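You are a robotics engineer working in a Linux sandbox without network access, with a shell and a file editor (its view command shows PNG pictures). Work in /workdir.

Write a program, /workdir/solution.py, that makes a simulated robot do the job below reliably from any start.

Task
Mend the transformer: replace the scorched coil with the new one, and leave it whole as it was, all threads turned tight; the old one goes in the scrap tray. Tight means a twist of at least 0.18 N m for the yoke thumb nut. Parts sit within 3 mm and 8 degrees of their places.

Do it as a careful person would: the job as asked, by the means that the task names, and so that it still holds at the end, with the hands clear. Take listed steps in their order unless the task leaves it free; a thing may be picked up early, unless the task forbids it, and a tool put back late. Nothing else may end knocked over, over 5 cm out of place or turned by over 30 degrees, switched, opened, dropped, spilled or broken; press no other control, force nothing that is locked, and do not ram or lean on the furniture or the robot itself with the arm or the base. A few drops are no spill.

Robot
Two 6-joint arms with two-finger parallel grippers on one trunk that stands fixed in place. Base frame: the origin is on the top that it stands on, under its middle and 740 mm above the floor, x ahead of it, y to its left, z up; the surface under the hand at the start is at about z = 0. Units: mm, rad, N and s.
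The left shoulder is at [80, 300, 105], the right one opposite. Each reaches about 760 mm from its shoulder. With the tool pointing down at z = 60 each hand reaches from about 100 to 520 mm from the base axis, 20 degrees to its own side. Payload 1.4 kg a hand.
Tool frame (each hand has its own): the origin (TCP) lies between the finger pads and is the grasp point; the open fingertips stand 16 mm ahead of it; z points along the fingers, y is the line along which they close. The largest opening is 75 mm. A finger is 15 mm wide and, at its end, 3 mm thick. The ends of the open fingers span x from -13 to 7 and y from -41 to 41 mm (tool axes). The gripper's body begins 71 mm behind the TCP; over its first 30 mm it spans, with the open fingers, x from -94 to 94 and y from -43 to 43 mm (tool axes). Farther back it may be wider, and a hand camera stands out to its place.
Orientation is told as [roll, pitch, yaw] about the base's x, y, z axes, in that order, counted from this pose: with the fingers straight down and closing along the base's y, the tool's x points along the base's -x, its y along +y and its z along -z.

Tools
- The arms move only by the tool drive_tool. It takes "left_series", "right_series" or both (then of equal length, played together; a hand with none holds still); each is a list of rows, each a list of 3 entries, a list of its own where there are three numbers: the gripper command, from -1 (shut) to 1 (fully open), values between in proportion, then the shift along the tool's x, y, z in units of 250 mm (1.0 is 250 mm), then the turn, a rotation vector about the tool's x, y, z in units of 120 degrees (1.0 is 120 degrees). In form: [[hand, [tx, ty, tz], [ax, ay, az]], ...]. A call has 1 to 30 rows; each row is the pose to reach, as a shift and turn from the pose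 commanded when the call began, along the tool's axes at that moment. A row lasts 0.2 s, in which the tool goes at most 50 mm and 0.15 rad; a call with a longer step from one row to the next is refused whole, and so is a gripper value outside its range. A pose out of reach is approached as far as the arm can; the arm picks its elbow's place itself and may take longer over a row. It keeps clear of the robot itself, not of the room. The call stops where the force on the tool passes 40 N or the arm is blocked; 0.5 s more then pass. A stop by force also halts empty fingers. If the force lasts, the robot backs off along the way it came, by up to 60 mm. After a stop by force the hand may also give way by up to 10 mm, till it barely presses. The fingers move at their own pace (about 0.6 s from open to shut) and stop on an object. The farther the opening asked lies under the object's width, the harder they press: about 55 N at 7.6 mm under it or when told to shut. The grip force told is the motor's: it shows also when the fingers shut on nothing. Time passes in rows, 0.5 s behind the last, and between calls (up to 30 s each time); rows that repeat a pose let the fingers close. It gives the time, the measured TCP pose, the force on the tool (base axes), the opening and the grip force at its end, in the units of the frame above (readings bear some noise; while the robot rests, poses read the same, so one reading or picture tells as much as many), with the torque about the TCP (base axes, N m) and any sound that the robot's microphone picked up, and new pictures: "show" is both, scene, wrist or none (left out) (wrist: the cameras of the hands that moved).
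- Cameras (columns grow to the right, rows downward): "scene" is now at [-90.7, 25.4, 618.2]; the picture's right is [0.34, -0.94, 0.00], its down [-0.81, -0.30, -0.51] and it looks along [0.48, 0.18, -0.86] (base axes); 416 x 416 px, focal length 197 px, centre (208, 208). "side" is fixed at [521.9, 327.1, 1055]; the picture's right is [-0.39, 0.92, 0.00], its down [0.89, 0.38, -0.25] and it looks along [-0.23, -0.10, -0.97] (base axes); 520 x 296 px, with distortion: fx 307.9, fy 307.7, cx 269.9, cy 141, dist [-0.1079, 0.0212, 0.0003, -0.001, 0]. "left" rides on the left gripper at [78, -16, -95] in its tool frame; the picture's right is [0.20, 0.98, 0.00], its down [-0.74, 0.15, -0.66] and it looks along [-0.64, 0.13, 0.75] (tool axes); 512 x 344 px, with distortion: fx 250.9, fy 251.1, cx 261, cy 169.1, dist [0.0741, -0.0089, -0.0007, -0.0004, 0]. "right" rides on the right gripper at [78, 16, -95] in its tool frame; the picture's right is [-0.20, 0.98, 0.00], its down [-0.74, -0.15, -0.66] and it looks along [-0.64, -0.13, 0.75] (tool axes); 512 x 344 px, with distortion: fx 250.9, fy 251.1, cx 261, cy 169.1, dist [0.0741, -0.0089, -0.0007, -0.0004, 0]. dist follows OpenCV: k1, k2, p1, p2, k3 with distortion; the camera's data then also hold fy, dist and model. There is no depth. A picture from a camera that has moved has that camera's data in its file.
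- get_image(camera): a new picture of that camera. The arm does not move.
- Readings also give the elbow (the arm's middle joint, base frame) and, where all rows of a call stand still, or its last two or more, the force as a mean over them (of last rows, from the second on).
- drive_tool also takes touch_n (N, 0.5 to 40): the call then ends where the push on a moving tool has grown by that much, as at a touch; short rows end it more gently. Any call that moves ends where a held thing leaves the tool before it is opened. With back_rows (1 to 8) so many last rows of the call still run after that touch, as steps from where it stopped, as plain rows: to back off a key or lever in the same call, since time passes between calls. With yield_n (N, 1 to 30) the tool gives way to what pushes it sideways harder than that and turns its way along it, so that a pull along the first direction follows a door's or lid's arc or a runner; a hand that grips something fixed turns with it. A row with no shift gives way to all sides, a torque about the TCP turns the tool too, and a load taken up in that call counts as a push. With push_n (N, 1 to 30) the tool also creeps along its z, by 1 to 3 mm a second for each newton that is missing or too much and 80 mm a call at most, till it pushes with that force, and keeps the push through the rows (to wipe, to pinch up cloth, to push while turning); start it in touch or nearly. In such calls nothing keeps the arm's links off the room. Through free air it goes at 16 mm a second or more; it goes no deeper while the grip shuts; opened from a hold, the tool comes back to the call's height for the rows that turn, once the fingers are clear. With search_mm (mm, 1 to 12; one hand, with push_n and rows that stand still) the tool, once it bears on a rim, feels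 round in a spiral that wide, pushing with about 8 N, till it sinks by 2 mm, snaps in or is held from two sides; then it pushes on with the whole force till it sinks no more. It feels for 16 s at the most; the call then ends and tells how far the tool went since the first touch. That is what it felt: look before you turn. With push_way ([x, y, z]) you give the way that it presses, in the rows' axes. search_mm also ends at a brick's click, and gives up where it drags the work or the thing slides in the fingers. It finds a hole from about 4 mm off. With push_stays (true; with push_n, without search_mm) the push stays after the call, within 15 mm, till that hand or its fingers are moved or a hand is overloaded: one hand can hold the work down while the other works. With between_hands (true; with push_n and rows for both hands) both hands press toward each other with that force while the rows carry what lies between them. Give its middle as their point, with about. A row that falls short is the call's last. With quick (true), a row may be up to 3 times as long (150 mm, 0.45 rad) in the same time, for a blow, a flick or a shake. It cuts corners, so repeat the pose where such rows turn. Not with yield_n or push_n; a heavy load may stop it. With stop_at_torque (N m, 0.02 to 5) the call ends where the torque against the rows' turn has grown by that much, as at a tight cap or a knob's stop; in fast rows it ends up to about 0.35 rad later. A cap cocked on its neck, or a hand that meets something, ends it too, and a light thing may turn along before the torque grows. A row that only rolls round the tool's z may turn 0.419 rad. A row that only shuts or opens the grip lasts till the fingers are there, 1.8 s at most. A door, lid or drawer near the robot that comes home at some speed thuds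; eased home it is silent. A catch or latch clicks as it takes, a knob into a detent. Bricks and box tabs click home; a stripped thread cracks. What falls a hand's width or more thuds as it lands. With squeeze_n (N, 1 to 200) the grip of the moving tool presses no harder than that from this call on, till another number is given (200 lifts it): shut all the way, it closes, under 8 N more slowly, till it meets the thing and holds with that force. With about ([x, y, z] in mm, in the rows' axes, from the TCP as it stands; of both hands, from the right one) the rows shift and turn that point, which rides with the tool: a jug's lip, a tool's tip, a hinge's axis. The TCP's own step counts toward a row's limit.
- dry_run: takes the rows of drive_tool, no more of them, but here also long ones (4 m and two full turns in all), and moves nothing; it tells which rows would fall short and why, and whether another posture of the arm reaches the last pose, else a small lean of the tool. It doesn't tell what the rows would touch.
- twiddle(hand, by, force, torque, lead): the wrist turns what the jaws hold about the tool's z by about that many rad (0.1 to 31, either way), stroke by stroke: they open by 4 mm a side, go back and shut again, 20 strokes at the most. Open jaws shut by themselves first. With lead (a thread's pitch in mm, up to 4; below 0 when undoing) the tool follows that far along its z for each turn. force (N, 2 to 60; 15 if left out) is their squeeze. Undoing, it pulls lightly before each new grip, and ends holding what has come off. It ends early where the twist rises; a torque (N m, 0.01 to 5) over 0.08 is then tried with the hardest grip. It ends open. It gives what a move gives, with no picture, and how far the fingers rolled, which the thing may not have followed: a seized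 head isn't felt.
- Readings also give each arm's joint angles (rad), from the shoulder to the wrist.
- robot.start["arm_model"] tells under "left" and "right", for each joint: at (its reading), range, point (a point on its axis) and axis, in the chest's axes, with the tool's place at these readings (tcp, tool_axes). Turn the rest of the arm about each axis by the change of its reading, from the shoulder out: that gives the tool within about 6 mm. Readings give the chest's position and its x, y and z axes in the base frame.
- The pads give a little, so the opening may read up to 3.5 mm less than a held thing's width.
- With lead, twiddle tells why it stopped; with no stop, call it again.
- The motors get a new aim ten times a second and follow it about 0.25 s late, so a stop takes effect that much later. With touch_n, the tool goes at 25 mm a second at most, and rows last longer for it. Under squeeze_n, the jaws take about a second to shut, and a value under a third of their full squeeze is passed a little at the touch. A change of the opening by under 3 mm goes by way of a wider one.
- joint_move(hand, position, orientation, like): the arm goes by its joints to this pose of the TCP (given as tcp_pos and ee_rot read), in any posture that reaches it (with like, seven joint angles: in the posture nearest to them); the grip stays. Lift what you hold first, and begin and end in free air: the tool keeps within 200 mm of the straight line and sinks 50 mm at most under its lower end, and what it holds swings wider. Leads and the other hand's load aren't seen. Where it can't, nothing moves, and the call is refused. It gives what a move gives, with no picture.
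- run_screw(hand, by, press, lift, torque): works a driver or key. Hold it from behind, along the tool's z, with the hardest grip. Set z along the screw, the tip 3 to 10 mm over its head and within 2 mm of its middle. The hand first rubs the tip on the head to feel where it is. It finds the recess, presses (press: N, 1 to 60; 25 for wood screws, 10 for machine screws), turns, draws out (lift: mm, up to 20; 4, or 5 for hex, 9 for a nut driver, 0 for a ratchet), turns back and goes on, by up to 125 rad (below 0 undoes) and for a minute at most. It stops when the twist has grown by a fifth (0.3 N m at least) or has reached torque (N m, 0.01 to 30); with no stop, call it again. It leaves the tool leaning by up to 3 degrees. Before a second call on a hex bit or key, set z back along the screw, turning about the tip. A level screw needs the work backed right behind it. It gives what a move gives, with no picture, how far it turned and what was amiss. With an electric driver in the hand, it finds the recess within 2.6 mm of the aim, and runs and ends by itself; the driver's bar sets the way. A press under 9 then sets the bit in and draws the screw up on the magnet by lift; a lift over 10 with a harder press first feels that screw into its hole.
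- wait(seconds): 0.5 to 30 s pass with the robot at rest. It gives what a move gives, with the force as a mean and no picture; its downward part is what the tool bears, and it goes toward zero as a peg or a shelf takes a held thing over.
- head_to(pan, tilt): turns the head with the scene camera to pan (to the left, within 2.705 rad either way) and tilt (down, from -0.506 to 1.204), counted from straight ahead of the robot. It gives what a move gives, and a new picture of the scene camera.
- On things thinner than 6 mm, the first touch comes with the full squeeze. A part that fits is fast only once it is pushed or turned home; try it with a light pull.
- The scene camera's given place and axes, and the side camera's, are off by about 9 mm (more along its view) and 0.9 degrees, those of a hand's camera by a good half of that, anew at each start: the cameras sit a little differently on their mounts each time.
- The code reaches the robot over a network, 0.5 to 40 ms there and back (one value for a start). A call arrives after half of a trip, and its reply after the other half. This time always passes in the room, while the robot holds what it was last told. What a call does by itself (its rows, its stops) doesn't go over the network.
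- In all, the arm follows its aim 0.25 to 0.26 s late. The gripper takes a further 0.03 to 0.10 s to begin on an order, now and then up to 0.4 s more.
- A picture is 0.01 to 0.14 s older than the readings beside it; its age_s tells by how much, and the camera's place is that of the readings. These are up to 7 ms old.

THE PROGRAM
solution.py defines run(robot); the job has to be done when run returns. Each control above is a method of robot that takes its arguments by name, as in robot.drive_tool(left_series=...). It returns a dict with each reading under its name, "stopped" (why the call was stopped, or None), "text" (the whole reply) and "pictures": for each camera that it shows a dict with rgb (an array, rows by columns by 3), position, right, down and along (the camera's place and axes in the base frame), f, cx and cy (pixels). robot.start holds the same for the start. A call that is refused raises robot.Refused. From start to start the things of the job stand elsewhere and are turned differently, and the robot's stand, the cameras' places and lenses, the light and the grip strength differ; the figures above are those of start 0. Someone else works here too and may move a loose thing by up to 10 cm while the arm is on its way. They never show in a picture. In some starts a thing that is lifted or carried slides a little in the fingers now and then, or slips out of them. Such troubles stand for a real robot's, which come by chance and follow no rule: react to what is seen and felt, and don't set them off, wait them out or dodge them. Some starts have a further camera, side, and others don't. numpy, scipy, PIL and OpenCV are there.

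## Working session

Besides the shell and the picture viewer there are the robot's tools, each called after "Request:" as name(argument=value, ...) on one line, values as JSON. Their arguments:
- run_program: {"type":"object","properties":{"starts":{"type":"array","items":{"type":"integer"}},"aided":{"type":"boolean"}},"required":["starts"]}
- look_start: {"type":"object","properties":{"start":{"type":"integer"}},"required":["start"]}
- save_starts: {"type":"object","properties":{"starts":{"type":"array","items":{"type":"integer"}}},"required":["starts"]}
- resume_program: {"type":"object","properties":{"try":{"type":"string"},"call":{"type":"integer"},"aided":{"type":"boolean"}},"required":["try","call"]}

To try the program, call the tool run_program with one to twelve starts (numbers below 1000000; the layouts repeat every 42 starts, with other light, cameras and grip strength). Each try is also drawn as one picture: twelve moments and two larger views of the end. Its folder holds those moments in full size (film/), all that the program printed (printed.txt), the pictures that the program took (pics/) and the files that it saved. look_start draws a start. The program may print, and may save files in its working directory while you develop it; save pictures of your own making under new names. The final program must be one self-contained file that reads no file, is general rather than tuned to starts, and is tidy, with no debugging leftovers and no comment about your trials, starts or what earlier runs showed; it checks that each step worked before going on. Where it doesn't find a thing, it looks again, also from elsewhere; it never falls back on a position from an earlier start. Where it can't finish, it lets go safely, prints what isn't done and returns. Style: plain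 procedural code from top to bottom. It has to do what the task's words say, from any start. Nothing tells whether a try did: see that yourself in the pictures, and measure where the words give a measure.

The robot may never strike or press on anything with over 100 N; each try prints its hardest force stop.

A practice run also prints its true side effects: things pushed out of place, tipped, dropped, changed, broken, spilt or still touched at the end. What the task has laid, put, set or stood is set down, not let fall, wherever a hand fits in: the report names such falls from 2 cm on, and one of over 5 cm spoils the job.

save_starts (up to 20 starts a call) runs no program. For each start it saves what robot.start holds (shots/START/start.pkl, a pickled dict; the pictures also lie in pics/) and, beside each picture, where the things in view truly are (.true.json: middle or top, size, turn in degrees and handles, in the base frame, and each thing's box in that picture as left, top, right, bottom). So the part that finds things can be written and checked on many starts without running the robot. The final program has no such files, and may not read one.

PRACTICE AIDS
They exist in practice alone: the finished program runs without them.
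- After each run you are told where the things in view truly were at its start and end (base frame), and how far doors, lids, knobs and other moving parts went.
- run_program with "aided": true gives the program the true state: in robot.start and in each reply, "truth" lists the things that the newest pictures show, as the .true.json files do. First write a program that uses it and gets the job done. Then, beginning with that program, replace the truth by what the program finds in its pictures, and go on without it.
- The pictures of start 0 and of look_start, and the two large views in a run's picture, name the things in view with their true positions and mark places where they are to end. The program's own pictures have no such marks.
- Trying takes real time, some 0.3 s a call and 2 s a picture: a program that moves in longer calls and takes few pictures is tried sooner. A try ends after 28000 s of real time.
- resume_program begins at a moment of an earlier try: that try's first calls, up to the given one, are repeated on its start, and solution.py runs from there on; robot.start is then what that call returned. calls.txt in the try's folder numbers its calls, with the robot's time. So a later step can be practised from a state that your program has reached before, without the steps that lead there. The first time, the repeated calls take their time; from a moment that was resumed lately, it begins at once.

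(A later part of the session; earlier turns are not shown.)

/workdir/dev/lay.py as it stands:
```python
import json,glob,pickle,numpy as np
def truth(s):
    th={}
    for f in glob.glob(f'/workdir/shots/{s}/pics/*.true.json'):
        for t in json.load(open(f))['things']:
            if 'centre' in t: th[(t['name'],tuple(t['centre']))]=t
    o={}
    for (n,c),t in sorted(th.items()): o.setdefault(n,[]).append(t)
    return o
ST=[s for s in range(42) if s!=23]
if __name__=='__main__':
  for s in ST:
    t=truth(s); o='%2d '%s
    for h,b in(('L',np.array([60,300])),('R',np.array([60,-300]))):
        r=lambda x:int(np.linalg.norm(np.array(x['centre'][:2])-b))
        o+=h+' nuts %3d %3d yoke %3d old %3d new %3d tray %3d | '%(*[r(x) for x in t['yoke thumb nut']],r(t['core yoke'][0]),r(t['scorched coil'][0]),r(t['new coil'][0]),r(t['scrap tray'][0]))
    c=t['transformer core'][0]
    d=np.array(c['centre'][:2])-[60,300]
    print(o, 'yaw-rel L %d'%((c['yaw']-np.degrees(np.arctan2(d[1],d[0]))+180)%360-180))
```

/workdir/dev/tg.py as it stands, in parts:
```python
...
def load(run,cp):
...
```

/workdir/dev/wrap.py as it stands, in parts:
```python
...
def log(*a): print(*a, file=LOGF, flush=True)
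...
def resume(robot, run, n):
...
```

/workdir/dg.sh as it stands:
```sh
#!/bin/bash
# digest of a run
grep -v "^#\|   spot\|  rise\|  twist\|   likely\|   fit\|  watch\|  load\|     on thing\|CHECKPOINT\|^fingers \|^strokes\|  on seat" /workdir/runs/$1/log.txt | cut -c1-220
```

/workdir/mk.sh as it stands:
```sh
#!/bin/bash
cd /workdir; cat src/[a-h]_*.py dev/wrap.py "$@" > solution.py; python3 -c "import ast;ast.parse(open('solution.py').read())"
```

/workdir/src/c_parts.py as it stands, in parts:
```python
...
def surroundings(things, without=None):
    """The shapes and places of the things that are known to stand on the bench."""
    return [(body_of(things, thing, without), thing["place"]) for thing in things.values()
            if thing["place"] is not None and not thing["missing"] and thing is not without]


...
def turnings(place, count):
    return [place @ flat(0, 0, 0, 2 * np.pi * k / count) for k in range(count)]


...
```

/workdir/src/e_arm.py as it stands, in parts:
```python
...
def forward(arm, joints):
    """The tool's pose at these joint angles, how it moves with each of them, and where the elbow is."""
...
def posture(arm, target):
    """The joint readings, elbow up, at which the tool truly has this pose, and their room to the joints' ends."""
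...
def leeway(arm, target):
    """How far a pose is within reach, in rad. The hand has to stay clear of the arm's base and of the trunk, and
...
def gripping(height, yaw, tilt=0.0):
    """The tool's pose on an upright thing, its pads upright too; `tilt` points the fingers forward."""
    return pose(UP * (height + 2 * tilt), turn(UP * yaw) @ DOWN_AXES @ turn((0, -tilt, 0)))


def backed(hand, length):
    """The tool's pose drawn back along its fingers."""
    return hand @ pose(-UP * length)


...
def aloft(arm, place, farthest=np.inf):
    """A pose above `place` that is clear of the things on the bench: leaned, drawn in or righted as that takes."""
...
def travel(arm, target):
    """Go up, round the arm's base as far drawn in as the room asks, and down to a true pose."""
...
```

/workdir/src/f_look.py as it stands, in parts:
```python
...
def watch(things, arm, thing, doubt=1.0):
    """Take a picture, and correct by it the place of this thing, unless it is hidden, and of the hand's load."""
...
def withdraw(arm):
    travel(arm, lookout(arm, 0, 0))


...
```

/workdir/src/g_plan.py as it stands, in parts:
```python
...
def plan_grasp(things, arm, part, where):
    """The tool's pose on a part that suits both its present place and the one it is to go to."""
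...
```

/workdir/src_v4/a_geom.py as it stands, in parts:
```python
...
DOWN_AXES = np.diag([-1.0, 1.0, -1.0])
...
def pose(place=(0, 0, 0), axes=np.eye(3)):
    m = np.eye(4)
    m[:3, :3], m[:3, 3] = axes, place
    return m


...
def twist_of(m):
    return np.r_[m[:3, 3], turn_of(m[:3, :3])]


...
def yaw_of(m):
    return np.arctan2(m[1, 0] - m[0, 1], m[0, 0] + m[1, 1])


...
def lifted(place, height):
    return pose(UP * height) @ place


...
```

```bash
cd /workdir && ./dg.sh 035_start63 | sed -n 18,40p; grep -n "new coil" runs/035_start63/log.txt | cut -c1-200 | head -20; sed -n 280,305p runs/036_start63/log.txt | cut -c1-250
```

```text
STEP bring ('second nut', 'bench')
free place second nut 0.34 (217.9 363.3 0.0 | yaw -59.2 lean 0.0)
SETBACK the left arm was stopped: it can't get there
STEP bring ('second nut', 'bench')
free place second nut 0.34 (217.9 363.3 0.0 | yaw -59.2 lean 0.0)
SETBACK the left arm was stopped: it can't get there
STEP bring ('second nut', 'bench')
free place second nut 0.34 (217.9 363.3 0.0 | yaw -59.2 lean 0.0)
SETBACK the left arm was stopped: it can't get there
STEP bring ('second nut', 'bench')
free place second nut 0.34 (217.9 363.3 0.0 | yaw -59.2 lean 0.0)
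SETBACK the left arm was stopped: it can't get there
STEP bring ('second nut', 'bench')
free place second nut 0.34 (217.9 363.3 0.0 | yaw -59.2 lean 0.0)
SETBACK the left arm was stopped: it can't get there
STEP bring ('second nut', 'bench')
free place second nut 0.34 (217.9 363.3 0.0 | yaw -59.2 lean 0.0)
SETBACK the left arm was stopped: it can't get there
free place second nut 0.34 (217.9 363.3 0.0 | yaw -59.2 lean 0.0)
free place second nut 0.34 (217.9 363.3 0.0 | yaw -59.2 lean 0.0)
free place second nut 0.34 (217.9 363.3 0.0 | yaw -59.2 lean 0.0)
77:   spot new coil (243.2 144.4 4.0 | yaw -1.0 lean 1.2) 0.29 0.07
78:   spot new coil (239.2 150.9 2.1 | yaw 60.3 lean 0.8) 0.15 0.05
79:   spot new coil (250.0 145.0 4.5 | yaw 41.9 lean 1.4) 0.21 0.05
80:   spot new coil (254.1 146.3 9.5 | yaw 74.9 lean 1.9) 0.2 0.04
81:   spot new coil (258.5 148.6 9.9 | yaw -3.2 lean 2.0) 0.31 0.08
82:   spot new coil (242.9 147.6 4.2 | yaw 42.2 lean 1.1) 0.12 0.04
83:   spot new coil (35.3 -122.9 -1.9 | yaw 17.1 lean 0.4) 0.28 0.0
84:   spot new coil (32.2 -118.6 -2.8 | yaw -12.6 lean 0.5) 0.68 0.0
85:   spot new coil (33.5 -111.7 -8.3 | yaw 40.7 lean 1.2) 0.23 0.0
86:   spot new coil (249.5 136.5 0.7 | yaw 62.6 lean 0.7) 0.22 0.08
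87:   spot new coil (247.7 134.8 1.1 | yaw 79.2 lean 0.7) 0.16 0.06
88:   spot new coil (250.9 148.1 -0.7 | yaw 42.1 lean 0.9) 0.18 0.06
89:   spot new coil (252.9 116.6 0.2 | yaw 61.0 lean 0.9) 0.12 0.04
90:   spot new coil (246.4 98.6 -1.7 | yaw 85.2 lean 1.2) 0.14 0.04
91:   spot new coil (250.4 111.9 -0.4 | yaw 43.9 lean 0.9) 0.13 0.04
92:   spot new coil (230.2 179.7 -7.4 | yaw 59.3 lean 1.5) 0.23 0.09
93:   spot new coil (231.2 173.8 -5.6 | yaw 20.1 lean 1.1) 0.16 0.06
94:   spot new coil (247.8 173.3 -6.4 | yaw -3.5 lean 1.3) 0.28 0.0
95:pick out new coil left [0.   0.   0.07 0.08 0.   0.08 0.04 0.09] (230.2 179.7 -7.4 | yaw 59.3 lean 1.5)
110:   spot new coil (350.2 -11.8 8.6 | yaw 20.0 lean 1.3) 0.26 0.0
#150 drive_tool left 1 {'show': 'wrist'} t 348.1 p [368.3, 352.5, 162.1] [-0.047, 0.115, -1.924] F [-2.7, -0.6, -4.6] T [-0.05, -0.02, 0.03] gap 49.7 55.5 []
  watch tray 0.94 (389.2 361.9 -1.6 | yaw 40.8 lean 0.2) [ -2.1    1.05 -10.63 -47.66  46.63   1.94]
  load 0.59 slid [-0.8 0.2 -0.1 | 0.1 -0.4 0.1]
     on thing [-7.9 2.7 135.1 | 0.2 1.9 29.5]
#151 drive_tool left 7 {'show': 'none'} t 350.6 p [363.9, 351.0, 86.7] [-0.052, 0.131, -1.917] F [2.7, 0.1, -1.6] T [-0.01, 0.04, -0.02] gap 49.7 56.1 []
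#152 drive_tool left 5 {'show': 'none'} t 352.1 p [362.8, 352.3, 50.0] [-0.045, 0.138, -1.914] F [-0.3, -0.1, -0.8] T [-0.01, 0.05, 0.0] gap 49.7 55.4 []
#153 drive_tool left 6 {'show': 'none'} t 353.9 p [364.0, 353.3, 33.0] [-0.042, 0.152, -1.918] F [1.7, -1.8, 5.1] T [-0.27, 0.27, 0.04] gap 49.7 56.1 []
set down old coil (378.5 360.3 4.5 | yaw 70.8 lean 0.3) 2.1
#154 drive_tool left 1 {'show': 'none'} t 354.6 p [363.8, 353.2, 33.2] [-0.042, 0.152, -1.918] F [0.3, 0.1, -0.8] T [-0.08, 0.09, 0.02] gap 49.7 56.5 []
#155 drive_tool left 1 {'show': 'none'} t 355.6 p [363.8, 353.1, 33.2] [-0.042, 0.152, -1.918] F [0.0, 0.2, 0.1] T [0.01, 0.04, 0.03] gap 67.8 0.1 []
#156 drive_tool left 5 {'show': 'none'} t 357.1 p [364.5, 353.0, 67.2] [-0.044, 0.152, -1.918] F [0.4, -0.3, -1.3] T [-0.02, -0.02, -0.01] gap 67.8 0.0 []
#157 drive_tool left 1 {'show': 'wrist'} t 357.9 p [364.5, 353.0, 67.2] [-0.044, 0.152, -1.918] F [0.4, 0.4, -1.6] T [-0.03, -0.02, -0.02] gap 67.8 0.1 []
  watch old coil 0.72 (377.6 359.7 4.5 | yaw 71.0 lean 0.1) [ -2.1    1.05 -10.63 -47.66  46.63   1.94]
CHECKPOINT 157 next step 5
STEP bring ('new coil', 'transformer')
#158 drive_tool left 21 {'show': 'none'} t 363.2 p [186.5, 292.0, 163.7] [-0.051, -0.094, -0.002] F [1.6, -0.9, 1.3] T [0.04, -0.01, -0.03] gap 67.8 0.1 []
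grasp new coil bench 21.59 yaw -1.57 tilt 0.3
#159 drive_tool right 16 {'show': 'none'} t 367.4 p [29.8, -89.4, 166.1] [0.075, 0.316, -0.264] F [1.5, 0.2, 1.0] T [0.06, -0.04, 0.0] gap 72.1 0.0 []
#160 drive_tool right 1 {'show': 'wrist'} t 368.1 p [29.8, -89.4, 166.1] [0.075, 0.316, -0.264] F [1.1, 0.3, 0.7] T [0.04, -0.06, 0.03] gap 72.1 0.0 []
  watch new coil 0.89 (-1.0 -99.6 1.8 | yaw 74.0 lean 0.1) [-0.04 15.78 19.76 29.58 22.51 -5.06]
#161 drive_tool right 11 {'show': 'none'} t 371.1 p [-2.3, -87.0, 80.2] [0.049, 0.323, -0.273] F [1.1, -0.7, 1.8] T [-0.04, 0.01, 0.05] gap 72.1 0.0 []
#162 drive_tool right 1 {'show': 'wrist'} t 371.9 p [-2.3, -87.1, 80.2] [0.049, 0.323, -0.273] F [1.1, 0.1, 1.9] T [-0.01, 0.03, -0.01] gap 72.1 0.0 []
  watch new coil 0.72 (-7.0 -104.5 1.8 | yaw 76.5 lean 1.6) [  0.61  18.25  23.76  27.19  15.74 -55.61]
#163 drive_tool right 5 {'show': 'none'} t 373.4 p [-4.7, -89.2, 64.3] [0.07, 0.328, -0.269] F [-0.5, 2.9, 2.1] T [-0.06, -0.04, -0.04] gap 72.1 0.0 ["right hand out of reach, approached as far as the arm can: row 3 (row 3: the arm would meet the rob
SETBACK the right arm was stopped: it can't get there
#164 drive_tool left 1 {'show': 'none'} t 374.2 p [185.9, 291.4, 163.3] [-0.051, -0.093, -0.003] F [-1.7, 1.9, -1.4] T [0.02, -0.01, -0.07] gap 67.8 0.1 []
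```

```bash
cd /workdir && ls runs/036_start63/ | head -100 | tr '\n' ' '; cat dev/tg.py; cat dev/ed.py; cat dev/off.py
```

```text
calls.txt cp_120.pkl cp_138.pkl cp_157.pkl cp_34.pkl cp_77.pkl film film.png log.pkl log.txt o_012_spot_tran.jpg o_015_spot_tran.jpg o_016_watch.jpg o_018_watch.jpg o_020_spot_new.jpg o_020_spot_tray.jpg o_020_watch.jpg o_033_spot_new.jpg o_036_watch.jpg o_038_watch.jpg o_040_watch.jpg o_044_watch.jpg o_053_watch.jpg o_062_watch.jpg o_077_watch.jpg o_079_watch.jpg o_081_watch.jpg o_083_watch.jpg o_087_watch.jpg o_096_watch.jpg o_105_watch.jpg o_120_watch.jpg o_122_watch.jpg o_124_watch.jpg o_126_watch.jpg o_138_watch.jpg o_140_watch.jpg o_142_watch.jpg o_144_watch.jpg o_150_watch.jpg o_157_watch.jpg o_160_watch.jpg o_162_watch.jpg o_171_watch.jpg o_173_watch.jpg o_189_watch.jpg o_191_watch.jpg o_206_watch.jpg o_208_watch.jpg o_223_watch.jpg o_225_watch.jpg pics printed.txt solution.py exec(open('/workdir/dev/off.py').read())
_L={}
def load(run,cp):
    if run not in _L: _L[run]={l['n']:l for l in pickle.load(open(f'/workdir/runs/{run}/log.pkl','rb'))}
    old,arms,k=pickle.load(open(f'/workdir/runs/{run}/cp_{cp}.pkl','rb')); things=make_things()
    for n,t in things.items(): t.update({key:old[n][key] for key in ('place','rise','missing','fallen','play','tight','home') if key in old[n]})
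    for a,b in (arms,arms[::-1]):
        a['mate']=b; a.setdefault('tried',[])
        for v in a['views']:
            w=make_view(dict(rgb=v['rgb'],position=(0,0,0),right=(1,0,0),down=(0,1,0),along=(0,0,1),f=1,cx=0,cy=0)); v['paint'],v['rgb']=w['paint'],w['rgb']
    return things,arms,_L[run]
def view_at(L,arm,n):
    r=L[n]['r']; take_reading(arm,r); v=make_view(r['pictures'][arm['name']]); v.update(joints=arm['joints'],gap=arm['gap']); return place_camera(arm,v)
def looks_before(L,n,k=3): return [m for m in sorted(L) if m<=n and L[m]['kw'].get('show')=='wrist'][-k:]
TN={'yoke':'core yoke','old coil':'scorched coil','new coil':'new coil'}
def cases(run):
    """all examinations of a run: (call of last look, part)"""
    out=[]; n=0
    for line in open(f'/workdir/runs/{run}/log.txt'):
        if line.startswith('#'): n=int(line.split()[0][1:])
        if line.startswith('unravel'):
            w=line.split(); out.append((n,w[1],w[2] if w[2]=='yoke' else w[2]+' '+w[3]))
    return out
def test(run,cp,n,name,k=3,**state):
    things,arms,L=load(run,cp); ns=looks_before(L,n,k); arm=[a for a in arms if a['name']+'_series' in L[ns[-1]]['kw']][0]
    for key,v in state.items(): things[key.replace('_',' ')].update(v)
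    views=[view_at(L,arm,m) for m in ns]; part=things[name]; part.update(rise=None,missing=True,fallen=True)
    if 'tumbled' in globals(): tumbled(part)
    t=time.time(); sure,place=unravel(things,arm,views,part)
    tr=[(t['centre'],t['yaw'],t['tilt']) for t in L[ns[0]]['r'].get('truth',[]) if t['name']==TN.get(name,'yoke thumb nut') and 'centre' in t and t['centre'][2]<105]
    print(run,n,name,'=>',round(sure,2),place is not None and (carry(place,UP*part['middle']).round(),show(place)),'TRUE',tr,'%.0fs'%(time.time()-t),flush=True)
    return [draw(v,[(looks(part,place),place)]) for v in views] if place is not None else []
def sub(f, old, new, count=1):
    p='/workdir/src/'+f; s=open(p).read()
    assert s.count(old)>=1, (f, old[:60])
    assert count!=1 or s.count(old)==1, (f, 'multiple', old[:60])
    open(p,'w').write(s.replace(old,new))
def swap(f, start, end, new):
    p='/workdir/src/'+f; s=open(p).read(); a=s.index(start); b=s.index(end,a+1) if end else len(s)
    open(p,'w').write(s[:a]+new+s[b:])
import pickle,sys,time,glob,os,types
sys.path.insert(0,'/workdir/dev')
for f in sorted(glob.glob('/workdir/src/[a-h]_*.py')): exec(compile(open(f).read(),f,'exec'))
np.set_printoptions(precision=2,suppress=True,linewidth=200)
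import lay
ST=lay.ST
def start_of(s): return pickle.load(open(f'/workdir/shots/{s}/start.pkl','rb'))
def arms_of(st):
    r=types.SimpleNamespace(start=st); return make_arms(r)
def tp(t): return flat(*t['centre'][:2],t['foot_top_z'][0],np.radians(t['yaw']))
def show(m): return '(%.1f %.1f %.1f | yaw %.1f lean %.1f)' % (*m[:3, 3], np.degrees(yaw_of(m)), np.degrees(lean_of(m)))
def six(v): return '[%.1f %.1f %.1f | %.1f %.1f %.1f]' % (*v[:3], *np.degrees(v[3:]))
def log(*a): pass
def overlay(*a): pass
def draw(view,items,k=1,gam=0.7):
    im=cv2.resize((255*(view['rgb'][:,:,::-1]/255.)**gam).astype(np.uint8),None,fx=k,fy=k,interpolation=cv2.INTER_CUBIC)
    back=inv(view['camera'])
    for (body,place),col in zip(items,[(0,255,255),(255,0,255),(255,255,0),(0,255,0)]*3):
        others=view.get('fingers',[])+[(b,back@p) for b,p in items if p is not place]
        uv=(project(view,carry(back@place,outline(view,body,back@place,others)[0]))+.5)*k-.5
        for u in uv: cv2.circle(im,(int(round(u[0]*4)),int(round(u[1]*4))),3,col,-1,cv2.LINE_AA,2)
    return im
def grid(ims,cols,out='/workdir/dev/m.png'):
    H=max(i.shape[0] for i in ims);W=max(i.shape[1] for i in ims)
    ims=[cv2.copyMakeBorder(i,0,H-i.shape[0],0,W-i.shape[1],0) for i in ims]
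    while len(ims)%cols: ims.append(ims[0]*0)
    cv2.imwrite(out,np.vstack([np.hstack(ims[i:i+cols]) for i in range(0,len(ims),cols)]))
```

```bash
cd /workdir && cat > dev/q1.py <<'E'
import pickle
L=pickle.load(open('/workdir/runs/036_start63/log.pkl','rb'))
last=None
for l in L:
    for t in l['r'].get('truth',[]):
        if t['name']=='new coil' and 'centre' in t:
            s=(t['centre'],t['yaw'],t.get('tilt'))
            if s!=last: print(l['n'],s); last=s
print(L[159]['r']['text'])
E
python3 dev/q1.py; cat runs/036_start63/printed.txt | tail -5
```

```text
1 ([17.0, -113.0, 22.0], -16.0, 0)
clock: 368.1
left_tcp_pos: [186.3, 292.0, 163.6]
left_ee_rot: [-0.051, -0.094, -0.002]
left_contact_force: [1.2, 0.1, 1.5]
left_mean force: [1.26, -0.42, 0.99]
left_torque: [0.02, -0.02, -0.03]
left_finger_gap: 67.8
left_grasp_force: 0.1
left_joint angles: [-0.003, -0.456, 0.0, 2.007, 1.496, 1.52, -0.005]
left_elbow: [-36.0, 300.0, 341.9]
right_tcp_pos: [29.8, -89.4, 166.1]
right_ee_rot: [0.075, 0.316, -0.264]
right_contact_force: [1.1, 0.3, 0.7]
right_mean force: [1.07, 0.21, 0.62]
right_torque: [0.04, -0.06, 0.03]
right_finger_gap: 72.1
right_grasp_force: 0.0
right_joint angles: [1.258, -0.354, 0.0, 2.042, 1.391, 1.253, 1.545]
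right_elbow: [38.2, -368.2, 353.0]
right joints allow a turn about the tool's z of: [0.349, -4.014]
chest position: [0.0, 0.2, 105.0]
chest axes: [[1.0, 0.0, 0.0], [0.0, 1.0, 0.0], [0.0, 0.0, 1.0]]
Setback: the right arm was stopped: it can't get there.
Setback: the right arm was stopped: it can't get there.
Setback: the right arm was stopped: it can't get there.
Setback: the right arm was stopped: it can't get there.
Not done: put the new coil on; put the yoke back; screw the first nut on; screw the second nut on; tighten the second nut; tighten the first nut.
```

View /workdir/runs/036_start63/o_160_watch.jpg

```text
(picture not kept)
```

View /workdir/runs/036_start63/film.png

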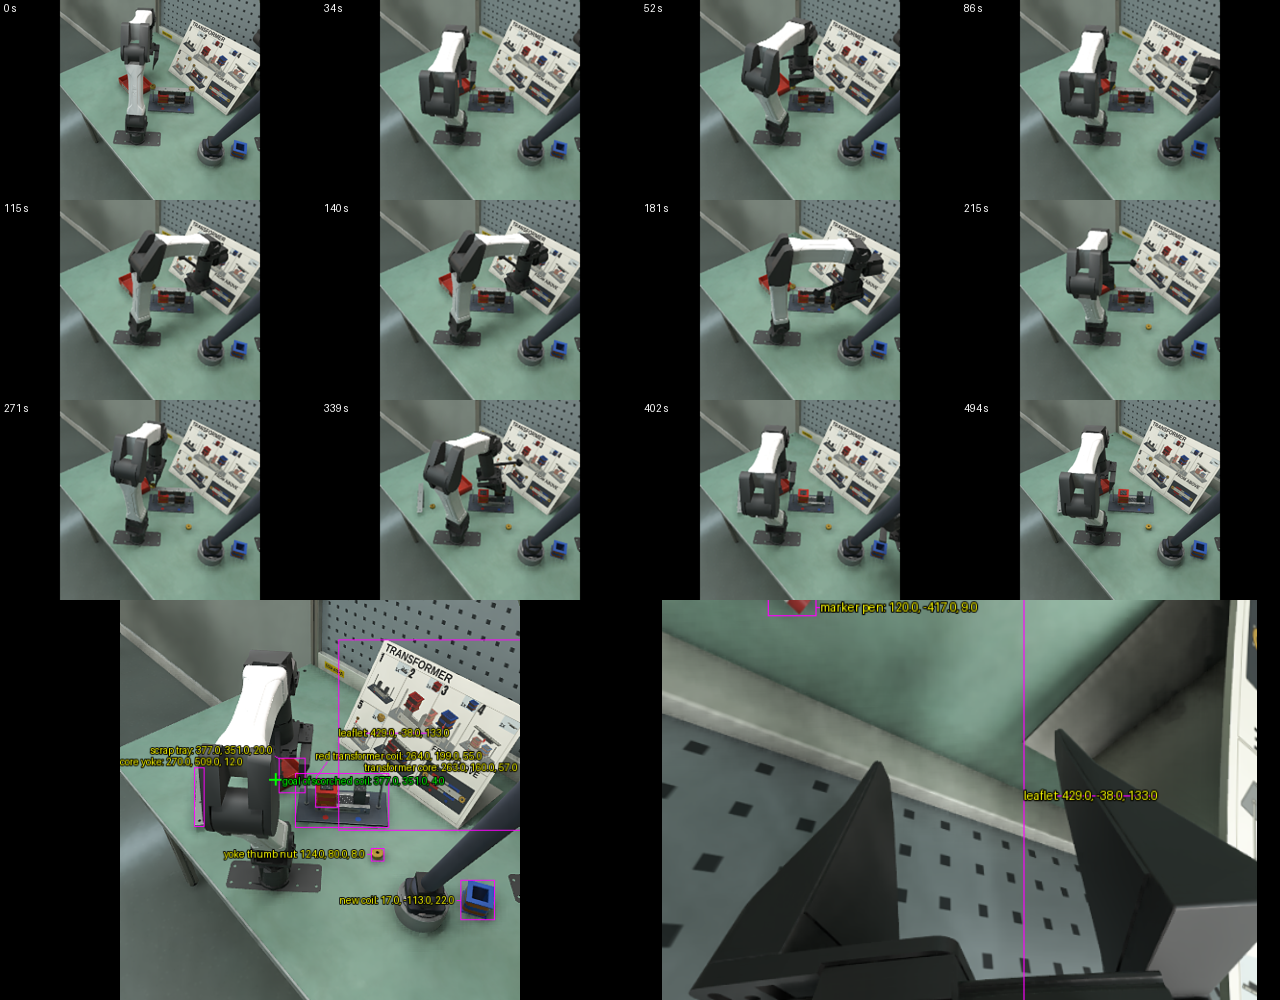

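```bash
cd /workdir && cat > dev/x20.py <<'E'
def main(robot):
    things, arms, k = resume(robot, '036_start63', 157)
    arm, part = arms[1], things['new coil']
    withdraw(arms[0])
    grasp = plan_grasp(things, arm, part, 'bench')
    arm['grip'] = 72 / 37.5 - 1
    hand = part['place'] @ grasp
    travel(arm, aloft(arm, backed(hand, 100)))
    watch(things, arm, part, 2.5)
    log('offset', arm['offset'])
    room = surroundings(things, part)
    for turned in turnings(np.eye(4), 4):
        for tilt in np.arange(-0.6, 0.9, 0.2):
            for shift in (-14, 0, 14):
                hand = part['place'] @ turned @ pose((shift, 0, 0)) @ gripping(part['grip'], 0, tilt)
                joints, room_ = posture(arm, hand)
                if room_ < 0: continue
                res = []
                for gap in (72, 58):
                    aims = [forward(arm, posture(arm, p)[0])[0] for p in (lifted(hand, 30), hand)]
                    aims = [forward(arm, arm['joints'] + (posture(arm, lifted(hand, 30))[0] - arm['joints']) * s)[0] for s in (0.33, 0.66)] + aims
                    steps = [twist_of(inv(arm['aim']) @ a) for a in aims]
                    rows = [[gap / 37.5 - 1, (s[:3] / 250).tolist(), (s[3:] / (2 * np.pi / 3)).tolist()] for s in steps]
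                    r = robot.r.dry_run(right_series=rows)
                    res.append(r['text'][:260].replace('\n', ' | '))
                log('yaw %.2f tilt %.1f shift %d leeway %.3f room %.2f read %s' % (yaw_of(hand[:3, :3] @ DOWN_AXES), tilt, shift, leeway(arm, hand), room_, aims[-1][:3, 3]), '\n     ', res[0], '\n     ', 'same' if res[1] == res[0] else res[1])
E
./mk.sh dev/x20.py
```

```text
(no output)
```

Request:
resume_program(try="036_start63", call=157, aided=true)

```text
start 63: the program ran to its end; ended at 373 s after 115 calls; force stops 0; side effects: none; picture: runs/037_start63/film.png
truly, at the start (base frame, mm): transformer core middle [263.0, 160.0, 57.0], turned -91.0 degrees; red transformer coil middle [264.0, 199.0, 55.0], turned -91.0 degrees; new coil middle [17.0, -113.0, 22.0], turned -16.0 degrees; core yoke middle [263.0, 160.0, 91.0], turned -91.0 degrees; yoke thumb nut middle [264.0, 248.0, 111.0], turned -91.0 degrees; yoke thumb nut middle [262.0, 72.0, 111.0], turned -91.0 degrees; scorched coil middle [263.0, 121.0, 55.0], turned -91.0 degrees; scrap tray top [377.0, 351.0, 4.0], turned -140.0 degrees; scrap tray middle [377.0, 351.0, 20.0], turned -140.0 degrees; leaflet middle [426.0, -32.0, 133.0], turned -138.0 degrees
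truly, at the end (base frame, mm): transformer core middle [263.0, 160.0, 57.0], turned -91.0 degrees; red transformer coil middle [264.0, 199.0, 55.0], turned -91.0 degrees; new coil middle [17.0, -113.0, 22.0], turned -16.0 degrees; core yoke middle [270.0, 509.0, 12.0], turned -167.0 degrees; yoke thumb nut middle [222.0, 440.0, 8.0], turned 29.0 degrees; yoke thumb nut middle [124.0, 80.0, 8.0], turned -53.0 degrees; scorched coil middle [364.0, 350.0, 26.0], turned 70.0 degrees; scrap tray top [377.0, 351.0, 4.0], turned -140.0 degrees; scrap tray middle [377.0, 351.0, 20.0], turned -140.0 degrees; leaflet middle [427.0, -33.0, 133.0], turned -138.0 degrees
```

```bash
cd /workdir && grep -A2 "^yaw" runs/037_start63/log.txt | sed 's/right hand would fall short: //; s/the arm would meet the robot.s body/BODY/g' | cut -c1-170 | grep -v "^ *same" | paste - - | cut -c1-260
```

```text
yaw 1.34 tilt -0.6 shift -14 leeway -0.107 room 0.20 read [ -12.83 -100.59   37.26] 	      row 2, 3, 4 (row 2: BODY; short by 4.0 mm and 0.052 rad; no clear posture reaches the last pose from here) 
yaw 1.34 tilt -0.6 shift 0 leeway -0.073 room 0.18 read [ -9.4  -87.05  37.49] 	      row 2, 3, 4 (row 2: BODY; short by 6.0 mm and 0.105 rad; no clear posture reaches the last pose from here) 
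yaw 1.34 tilt -0.6 shift 14 leeway -0.038 room 0.15 read [ -5.99 -73.54  37.74] 	      row 2, 3, 4 (row 2: BODY; short by 10.0 mm and 0.157 rad; no clear posture reaches the last pose from here) 
yaw 1.34 tilt -0.4 shift -14 leeway -0.102 room 0.34 read [-13.38 -99.78  39.79] 	      row 3, 4 (row 3: BODY; short by 37.0 mm and 0.541 rad; no clear posture reaches the last pose from here) 
yaw 1.34 tilt -0.4 shift 0 leeway -0.078 room 0.32 read [ -9.91 -86.17  39.99] 	      row 3, 4 (row 3: BODY; short by 40.0 mm and 0.576 rad; no clear posture reaches the last pose from here) 
yaw 1.34 tilt -0.4 shift 14 leeway -0.043 room 0.30 read [ -6.45 -72.59  40.21] 	      row 2, 3, 4 (row 2: BODY; short by 5.0 mm and 0.07 rad; no clear posture reaches the last pose from here) 
yaw 1.34 tilt -0.2 shift -14 leeway -0.096 room 0.47 read [-14.09 -99.43  42.44] 	      row 3, 4 (row 3: BODY; short by 31.0 mm and 0.471 rad; no clear posture reaches the last pose from here; it does with the tool turned by [0.506, -0.14, -0.017] rad 
yaw 1.34 tilt -0.2 shift 0 leeway -0.094 room 0.46 read [-10.56 -85.74  42.62] 	      row 3, 4 (row 3: BODY; short by 34.0 mm and 0.506 rad; no clear posture reaches the last pose from here) 
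yaw 1.34 tilt -0.2 shift 14 leeway -0.059 room 0.45 read [ -7.05 -72.08  42.81] 	      row 3, 4 (row 3: BODY; short by 37.0 mm and 0.541 rad; no clear posture reaches the last pose from here) 
yaw 1.34 tilt 0.0 shift -14 leeway -0.084 room 0.37 read [-14.96 -99.6   45.08] 	      row 3, 4 (row 3: BODY; short by 24.0 mm and 0.436 rad; no clear posture reaches the last pose from here; it does with the tool turned by [0.244, -0.07, -0.017] rad 
yaw 1.34 tilt 0.0 shift 0 leeway -0.095 room 0.41 read [-11.36 -85.8   45.25] 	      row 3, 4 (row 3: BODY; short by 27.0 mm and 0.454 rad; no clear posture reaches the last pose from here; it does with the tool turned by [0.454, 0.244, 0.0] rad abo
yaw 1.34 tilt 0.0 shift 14 leeway -0.085 room 0.46 read [ -7.8  -72.05  45.43] 	      row 3, 4 (row 3: BODY; short by 31.0 mm and 0.489 rad; no clear posture reaches the last pose from here) 
yaw 1.34 tilt 0.2 shift -14 leeway -0.045 room 0.24 read [ -15.98 -100.3    47.56] 	      row 3, 4 (row 3: BODY; short by 18.0 mm and 0.349 rad; no clear posture reaches the last pose from here; it does with the tool turned by [0.07, 0.244, 0.07] rad abo
yaw 1.34 tilt 0.2 shift 0 leeway -0.067 room 0.28 read [-12.31 -86.37  47.75] 	      row 3, 4 (row 3: BODY; short by 20.0 mm and 0.401 rad; no clear posture reaches the last pose from here; it does with the tool turned by [0.227, 0.122, 0.035] rad a
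yaw 1.34 tilt 0.2 shift 14 leeway -0.095 room 0.32 read [ -8.68 -72.5   47.95] 	      row 3, 4 (row 3: BODY; short by 24.0 mm and 0.436 rad; no clear posture reaches the last pose from here; it does with the tool turned by [0.454, 0.244, 0.07] rad ab
yaw 1.34 tilt 0.4 shift -14 leeway -0.022 room 0.12 read [ -17.13 -101.55   49.7 ] 	      every row is in reach 
yaw 1.34 tilt 0.4 shift 0 leeway -0.050 room 0.14 read [-13.37 -87.46  49.96] 	      row 3, 4 (row 3: BODY; short by 14.0 mm and 0.314 rad; another posture of the arm reaches the last pose) 
yaw 1.34 tilt 0.4 shift 14 leeway -0.064 room 0.17 read [ -9.66 -73.44  50.22] 	      row 3, 4 (row 3: BODY; short by 18.0 mm and 0.367 rad; no clear posture reaches the last pose from here; it does with the tool turned by [0.227, 0.105, 0.07] rad ab
yaw 1.34 tilt 0.6 shift 0 leeway -0.046 room 0.01 read [-14.48 -89.01  51.67] 	      every row is in reach 
yaw 1.34 tilt 0.6 shift 14 leeway -0.065 room 0.03 read [-10.69 -74.82  52.05] 	      row 3, 4 (row 3: BODY; short by 11.0 mm and 0.262 rad; another posture of the arm reaches the last pose) 
yaw 2.91 tilt -0.6 shift -14 leeway -0.018 room 0.33 read [ -0.08 -97.53  36.38] 	      row 2, 3, 4 (row 2: BODY; short by 23.0 mm and 0.716 rad; no clear posture reaches the last pose from here; it does with the tool turned by [0.419, -0.14, 0.262] ra
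yaw 2.91 tilt -0.6 shift 0 leeway -0.018 room 0.30 read [-13.93 -94.68  36.49] 	      row 2, 3, 4 (row 2: BODY; short by 24.0 mm and 0.768 rad; no clear posture reaches the last pose from here; it does with the tool turned by [0.209, 0.122, 0.105] ra
yaw 2.91 tilt -0.6 shift 14 leeway -0.007 room 0.27 read [-27.74 -91.82  36.63] 	      row 2, 3, 4 (row 2: BODY; short by 25.0 mm and 0.803 rad; no clear posture reaches the last pose from here; it does with the tool turned by [0.209, -0.07, 0.14] rad
yaw 2.91 tilt -0.4 shift -14 leeway -0.014 room 0.43 read [ -0.31 -96.04  39.08] 	      row 2, 3, 4 (row 2: BODY; short by 21.0 mm and 0.663 rad; no clear posture reaches the last pose from here; it does with the tool turned by [0.471, -0.157, 0.175] r
yaw 2.91 tilt -0.4 shift 0 leeway -0.022 room 0.41 read [-14.26 -93.21  39.15] 	      row 2, 3, 4 (row 2: BODY; short by 22.0 mm and 0.716 rad; no clear posture reaches the last pose from here) 
yaw 2.91 tilt -0.4 shift 14 leeway -0.016 room 0.40 read [-28.17 -90.36  39.25] 	      row 2, 3, 4 (row 2: BODY; short by 24.0 mm and 0.75 rad; no clear posture reaches the last pose from here) 
yaw 2.91 tilt -0.2 shift -14 leeway -0.009 room 0.41 read [  0.08 -94.68  41.92] 	      row 2, 3, 4 (row 2: BODY; short by 19.0 mm and 0.593 rad; no clear posture reaches the last pose from here; it does with the tool turned by [0.489, -0.157, 0.07] ra
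yaw 2.91 tilt -0.2 shift 0 leeway -0.019 room 0.45 read [-14.   -91.86  41.97] 	      row 2, 3, 4 (row 2: BODY; short by 20.0 mm and 0.646 rad; no clear posture reaches the last pose from here) 
yaw 2.91 tilt -0.2 shift 14 leeway -0.024 room 0.49 read [-28.03 -89.03  42.05] 	      row 2, 3, 4 (row 2: BODY; short by 22.0 mm and 0.698 rad; no clear posture reaches the last pose from here; it does with the tool turned by [0.489, -0.157, 0.07] ra
yaw 2.91 tilt 0.0 shift -14 leeway -0.025 room 0.33 read [  1.15 -93.5   44.69] 	      row 3, 4 (row 3: BODY; short by 30.0 mm and 0.855 rad; no clear posture reaches the last pose from here; it does with the tool turned by [0.506, -0.14, -0.035] rad 
yaw 2.91 tilt 0.0 shift 0 leeway -0.010 room 0.37 read [-13.09 -90.68  44.76] 	      row 2, 3, 4 (row 2: BODY; short by 17.0 mm and 0.541 rad; no clear posture reaches the last pose from here; it does with the tool turned by [0.506, -0.14, -0.035] r
yaw 2.91 tilt 0.0 shift 14 leeway -0.024 room 0.40 read [-27.26 -87.86  44.85] 	      row 2, 3, 4 (row 2: BODY; short by 20.0 mm and 0.611 rad; no clear posture reaches the last pose from here; it does with the tool turned by [0.506, -0.14, -0.035] r
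yaw 2.91 tilt 0.2 shift -14 leeway -0.036 room 0.26 read [  2.88 -92.59  47.11] 	      row 3, 4 (row 3: BODY; short by 19.0 mm and 0.541 rad; no clear posture reaches the last pose from here; it does with the tool turned by [0.489, -0.14, -0.122] rad 
yaw 2.91 tilt 0.2 shift 0 leeway -0.023 room 0.28 read [-11.52 -89.74  47.24] 	      row 3, 4 (row 3: BODY; short by 25.0 mm and 0.681 rad; no clear posture reaches the last pose from here; it does with the tool turned by [0.489, -0.14, -0.14] rad a
yaw 2.91 tilt 0.2 shift 14 leeway -0.017 room 0.31 read [-25.85 -86.91  47.39] 	      row 2, 3, 4 (row 2: BODY; short by 15.0 mm and 0.471 rad; no clear posture reaches the last pose from here; it does with the tool turned by [0.489, -0.14, -0.14] ra
yaw 2.91 tilt 0.4 shift -14 leeway -0.047 room 0.20 read [  5.18 -92.02  48.87] 	      row 3, 4 (row 3: joint 6 at its end (1 is at the shoulder); short by 22.0 mm and 2.688 rad; no clear posture reaches the last pose from here; it does with the tool 
yaw 2.91 tilt 0.4 shift 0 leeway -0.037 room 0.21 read [ -9.39 -89.12  49.14] 	      row 3, 4 (row 3: joint 6 at its end (1 is at the shoulder); short by 22.0 mm and 2.775 rad; no clear posture reaches the last pose from here; it does with the tool 
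yaw 2.91 tilt 0.4 shift 14 leeway -0.023 room 0.22 read [-23.88 -86.26  49.41] 	      row 3, 4 (row 3: BODY; short by 25.0 mm and 0.646 rad; no clear posture reaches the last pose from here; it does with the tool turned by [0.454, -0.122, -0.227] rad
yaw 2.91 tilt 0.6 shift -14 leeway -0.042 room 0.15 read [  7.82 -91.82  49.66] 	      row 3, 4 (row 3: joint 6 at its end (1 is at the shoulder); short by 21.0 mm and 2.601 rad; no clear posture reaches the last pose from here; it does with the tool 
yaw 2.91 tilt 0.6 shift 0 leeway -0.060 room 0.15 read [ -6.87 -88.85  50.16] 	      row 3, 4 (row 3: joint 6 at its end (1 is at the shoulder); short by 22.0 mm and 2.688 rad; no clear posture reaches the last pose from here) 
yaw 2.91 tilt 0.6 shift 14 leeway -0.056 room 0.15 read [-21.5  -85.94  50.63] 	      row 3, 4 (row 3: joint 6 at its end (1 is at the shoulder); short by 23.0 mm and 2.775 rad; no clear posture reaches the last pose from here) 
yaw 2.91 tilt 0.8 shift -14 leeway 0.000 room 0.12 read [ 10.53 -91.95  49.34] 	      row 3, 4 (row 3: joint 6 at its end (1 is at the shoulder); short by 20.0 mm and 2.478 rad; no clear posture reaches the last pose from here; it does with the tool 
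yaw 2.91 tilt 0.8 shift 0 leeway -0.020 room 0.11 read [ -4.25 -88.9   50.11] 	      row 3, 4 (row 3: joint 6 at its end (1 is at the shoulder); short by 22.0 mm and 2.548 rad; no clear posture reaches the last pose from here) 
yaw 2.91 tilt 0.8 shift 14 leeway -0.042 room 0.10 read [-18.98 -85.93  50.86] 	      row 3, 4 (row 3: joint 6 at its end (1 is at the shoulder); short by 22.0 mm and 2.653 rad; no clear posture reaches the last pose from here) 
yaw -0.23 tilt -0.6 shift -14 leeway -0.012 room 0.04 read [-14.03 -81.57  45.98] 	      row 4 (row 4: BODY; short by 20.0 mm and 0.0 rad; no clear posture reaches the last pose from here) 
yaw -0.23 tilt -0.6 shift 0 leeway -0.007 room 0.05 read [  0.7  -84.85  45.08] 	      row 4 (row 4: BODY; short by 22.0 mm and 0.0 rad; no clear posture reaches the last pose from here) 
yaw -0.23 tilt -0.6 shift 14 leeway 0.006 room 0.07 read [ 15.39 -88.22  44.21] 	      row 4 (row 4: BODY; short by 19.0 mm and 0.0 rad; no clear posture reaches the last pose from here) 
yaw -0.23 tilt -0.4 shift -14 leeway -0.032 room 0.08 read [-16.27 -81.02  47.79] 	      row 4 (row 4: BODY; short by 19.0 mm and 0.0 rad; no clear posture reaches the last pose from here; it does with the tool turned by [0.454, -0.122, -0.209] rad abou
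yaw -0.23 tilt -0.4 shift 0 leeway -0.008 room 0.09 read [ -1.51 -84.19  47.1 ] 	      row 4 (row 4: BODY; short by 19.0 mm and 0.0 rad; no clear posture reaches the last pose from here) 
yaw -0.23 tilt -0.4 shift 14 leeway 0.005 room 0.10 read [ 13.25 -87.45  46.41] 	      row 4 (row 4: BODY; short by 16.0 mm and 0.0 rad; no clear posture reaches the last pose from here) 
yaw -0.23 tilt -0.2 shift -14 leeway -0.045 room 0.15 read [-18.81 -80.77  48.71] 	      row 4 (row 4: BODY; short by 18.0 mm and 0.0 rad; no clear posture reaches the last pose from here) 
yaw -0.23 tilt -0.2 shift 0 leeway -0.027 room 0.15 read [ -4.09 -83.83  48.25] 	      row 4 (row 4: BODY; short by 18.0 mm and 0.0 rad; no clear posture reaches the last pose from here) 
yaw -0.23 tilt -0.2 shift 14 leeway 0.002 room 0.14 read [ 10.67 -86.95  47.78] 	      row 4 (row 4: BODY; short by 15.0 mm and 0.0 rad; no clear posture reaches the last pose from here) 
yaw -0.23 tilt 0.0 shift -14 leeway -0.046 room 0.03 read [-21.35 -80.95  48.62] 	      row 4 (row 4: BODY; short by 16.0 mm and 0.0 rad; no clear posture reaches the last pose from here) 
yaw -0.23 tilt 0.0 shift 0 leeway -0.043 room 0.09 read [ -6.74 -83.9   48.37] 	      row 4 (row 4: BODY; short by 16.0 mm and 0.0 rad; no clear posture reaches the last pose from here) 
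yaw -0.23 tilt 0.0 shift 14 leeway -0.022 room 0.16 read [  7.92 -86.88  48.12] 	      row 4 (row 4: BODY; short by 15.0 mm and 0.0 rad; no clear posture reaches the last pose from here) 
```

```bash
cd /workdir && ./dg.sh 036_start116 | sed -n 8,60p; grep -n "STEP bring ('old coil'" runs/036_start116/log.txt | head -2
```

```text
free place first nut 1.55 (99.6 93.6 0.0 | yaw -144.9 lean 0.0)
set down first nut (99.1 92.5 0.7 | yaw -144.9 lean 0.1) 0.6
STEP bring ('second nut', 'bench')
  pull 8.2
free place second nut 1.01 (301.7 419.7 0.0 | yaw -70.5 lean 0.0)
set down second nut (302.2 420.1 -1.6 | yaw -70.5 lean 0.1) -1.7
STEP bring ('yoke', 'bench')
grasp yoke bench 0.27 yaw 0.0 tilt 0.0
free place yoke 2.22 (229.8 296.4 0.0 | yaw 61.9 lean 0.0)
set down yoke (230.4 297.7 -0.4 | yaw 62.0 lean 0.4) -0.4
STEP bring ('old coil', 'tray')
grasp old coil tray 0.49 yaw 0.0 tilt 0.0
set down old coil (421.1 216.9 37.9 | yaw 88.4 lean 0.2) -6.7
SETBACK the old coil isn't where it was
STEP bring ('old coil', 'tray')
unravel far old coil 0.21 (420.6 227.5 29.8 | yaw -174.2 lean 94.8)
unravel near old coil 0.15 (422.0 275.9 28.6 | yaw -18.1 lean 95.1)
unravel far old coil 0.07 (370.2 259.2 23.1 | yaw 103.8 lean 25.0)
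unravel far old coil 0.03 (359.0 146.8 43.2 | yaw -158.1 lean 83.1)
SETBACK the old coil is nowhere to be seen
STEP bring ('old coil', 'tray')
unravel far old coil 0.27 (420.7 228.0 29.6 | yaw 176.1 lean 94.9)
unravel near old coil 0.14 (423.9 274.2 28.5 | yaw -50.3 lean 90.6)
unravel far old coil 0.07 (355.2 242.7 17.4 | yaw 72.3 lean 27.0)
unravel far old coil 0.03 (199.1 -38.3 1.4 | yaw 99.9 lean 19.6)
SETBACK the old coil is nowhere to be seen
STEP bring ('old coil', 'tray')
unravel far old coil 0.31 (422.7 274.2 27.9 | yaw -8.1 lean 92.1)
unravel near old coil 0.3 (422.9 273.6 25.8 | yaw -4.6 lean 87.3)
STEP bring ('new coil', 'transformer')
grasp new coil transformer 1.75 yaw 3.14 tilt 0.0
FEEL 0
STEP bring ('yoke', 'transformer')
grasp yoke transformer 0.25 yaw 0.0 tilt 0.0
STEP screw_on ('first nut',)
grasp first nut transformer 0.52 yaw 2.09 tilt 0.0
FEEL 0
STEP screw_on ('second nut',)
grasp second nut transformer 0.16 yaw 1.57 tilt 0.0
STEP tighten ('second nut',)
TIGHT 0.535
STEP tighten ('first nut',)
TIGHT 0.395
238:STEP bring ('old coil', 'tray')
274:STEP bring ('old coil', 'tray')
```

```bash
cd /workdir && for s in 93 95 104 109 116 125; do echo == $s; ./dg.sh 036_start$s | grep "TIGHT\|SETBACK\|FEEL"; done
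```

```text
== 93
TIGHT 0.56
FEEL 0
TIGHT 0.525
TIGHT 0.505
== 95
SETBACK the old coil slipped out of the fingers
TIGHT 0.505
TIGHT 0.5
== 104
TIGHT 0.51
TIGHT 0.515
== 109
FEEL 0
TIGHT 0.585
TIGHT 0.52
== 116
SETBACK the old coil isn't where it was
SETBACK the old coil is nowhere to be seen
SETBACK the old coil is nowhere to be seen
FEEL 0
FEEL 0
TIGHT 0.535
TIGHT 0.395
== 125
FEEL 0
TIGHT 0.515
TIGHT 0.505
```

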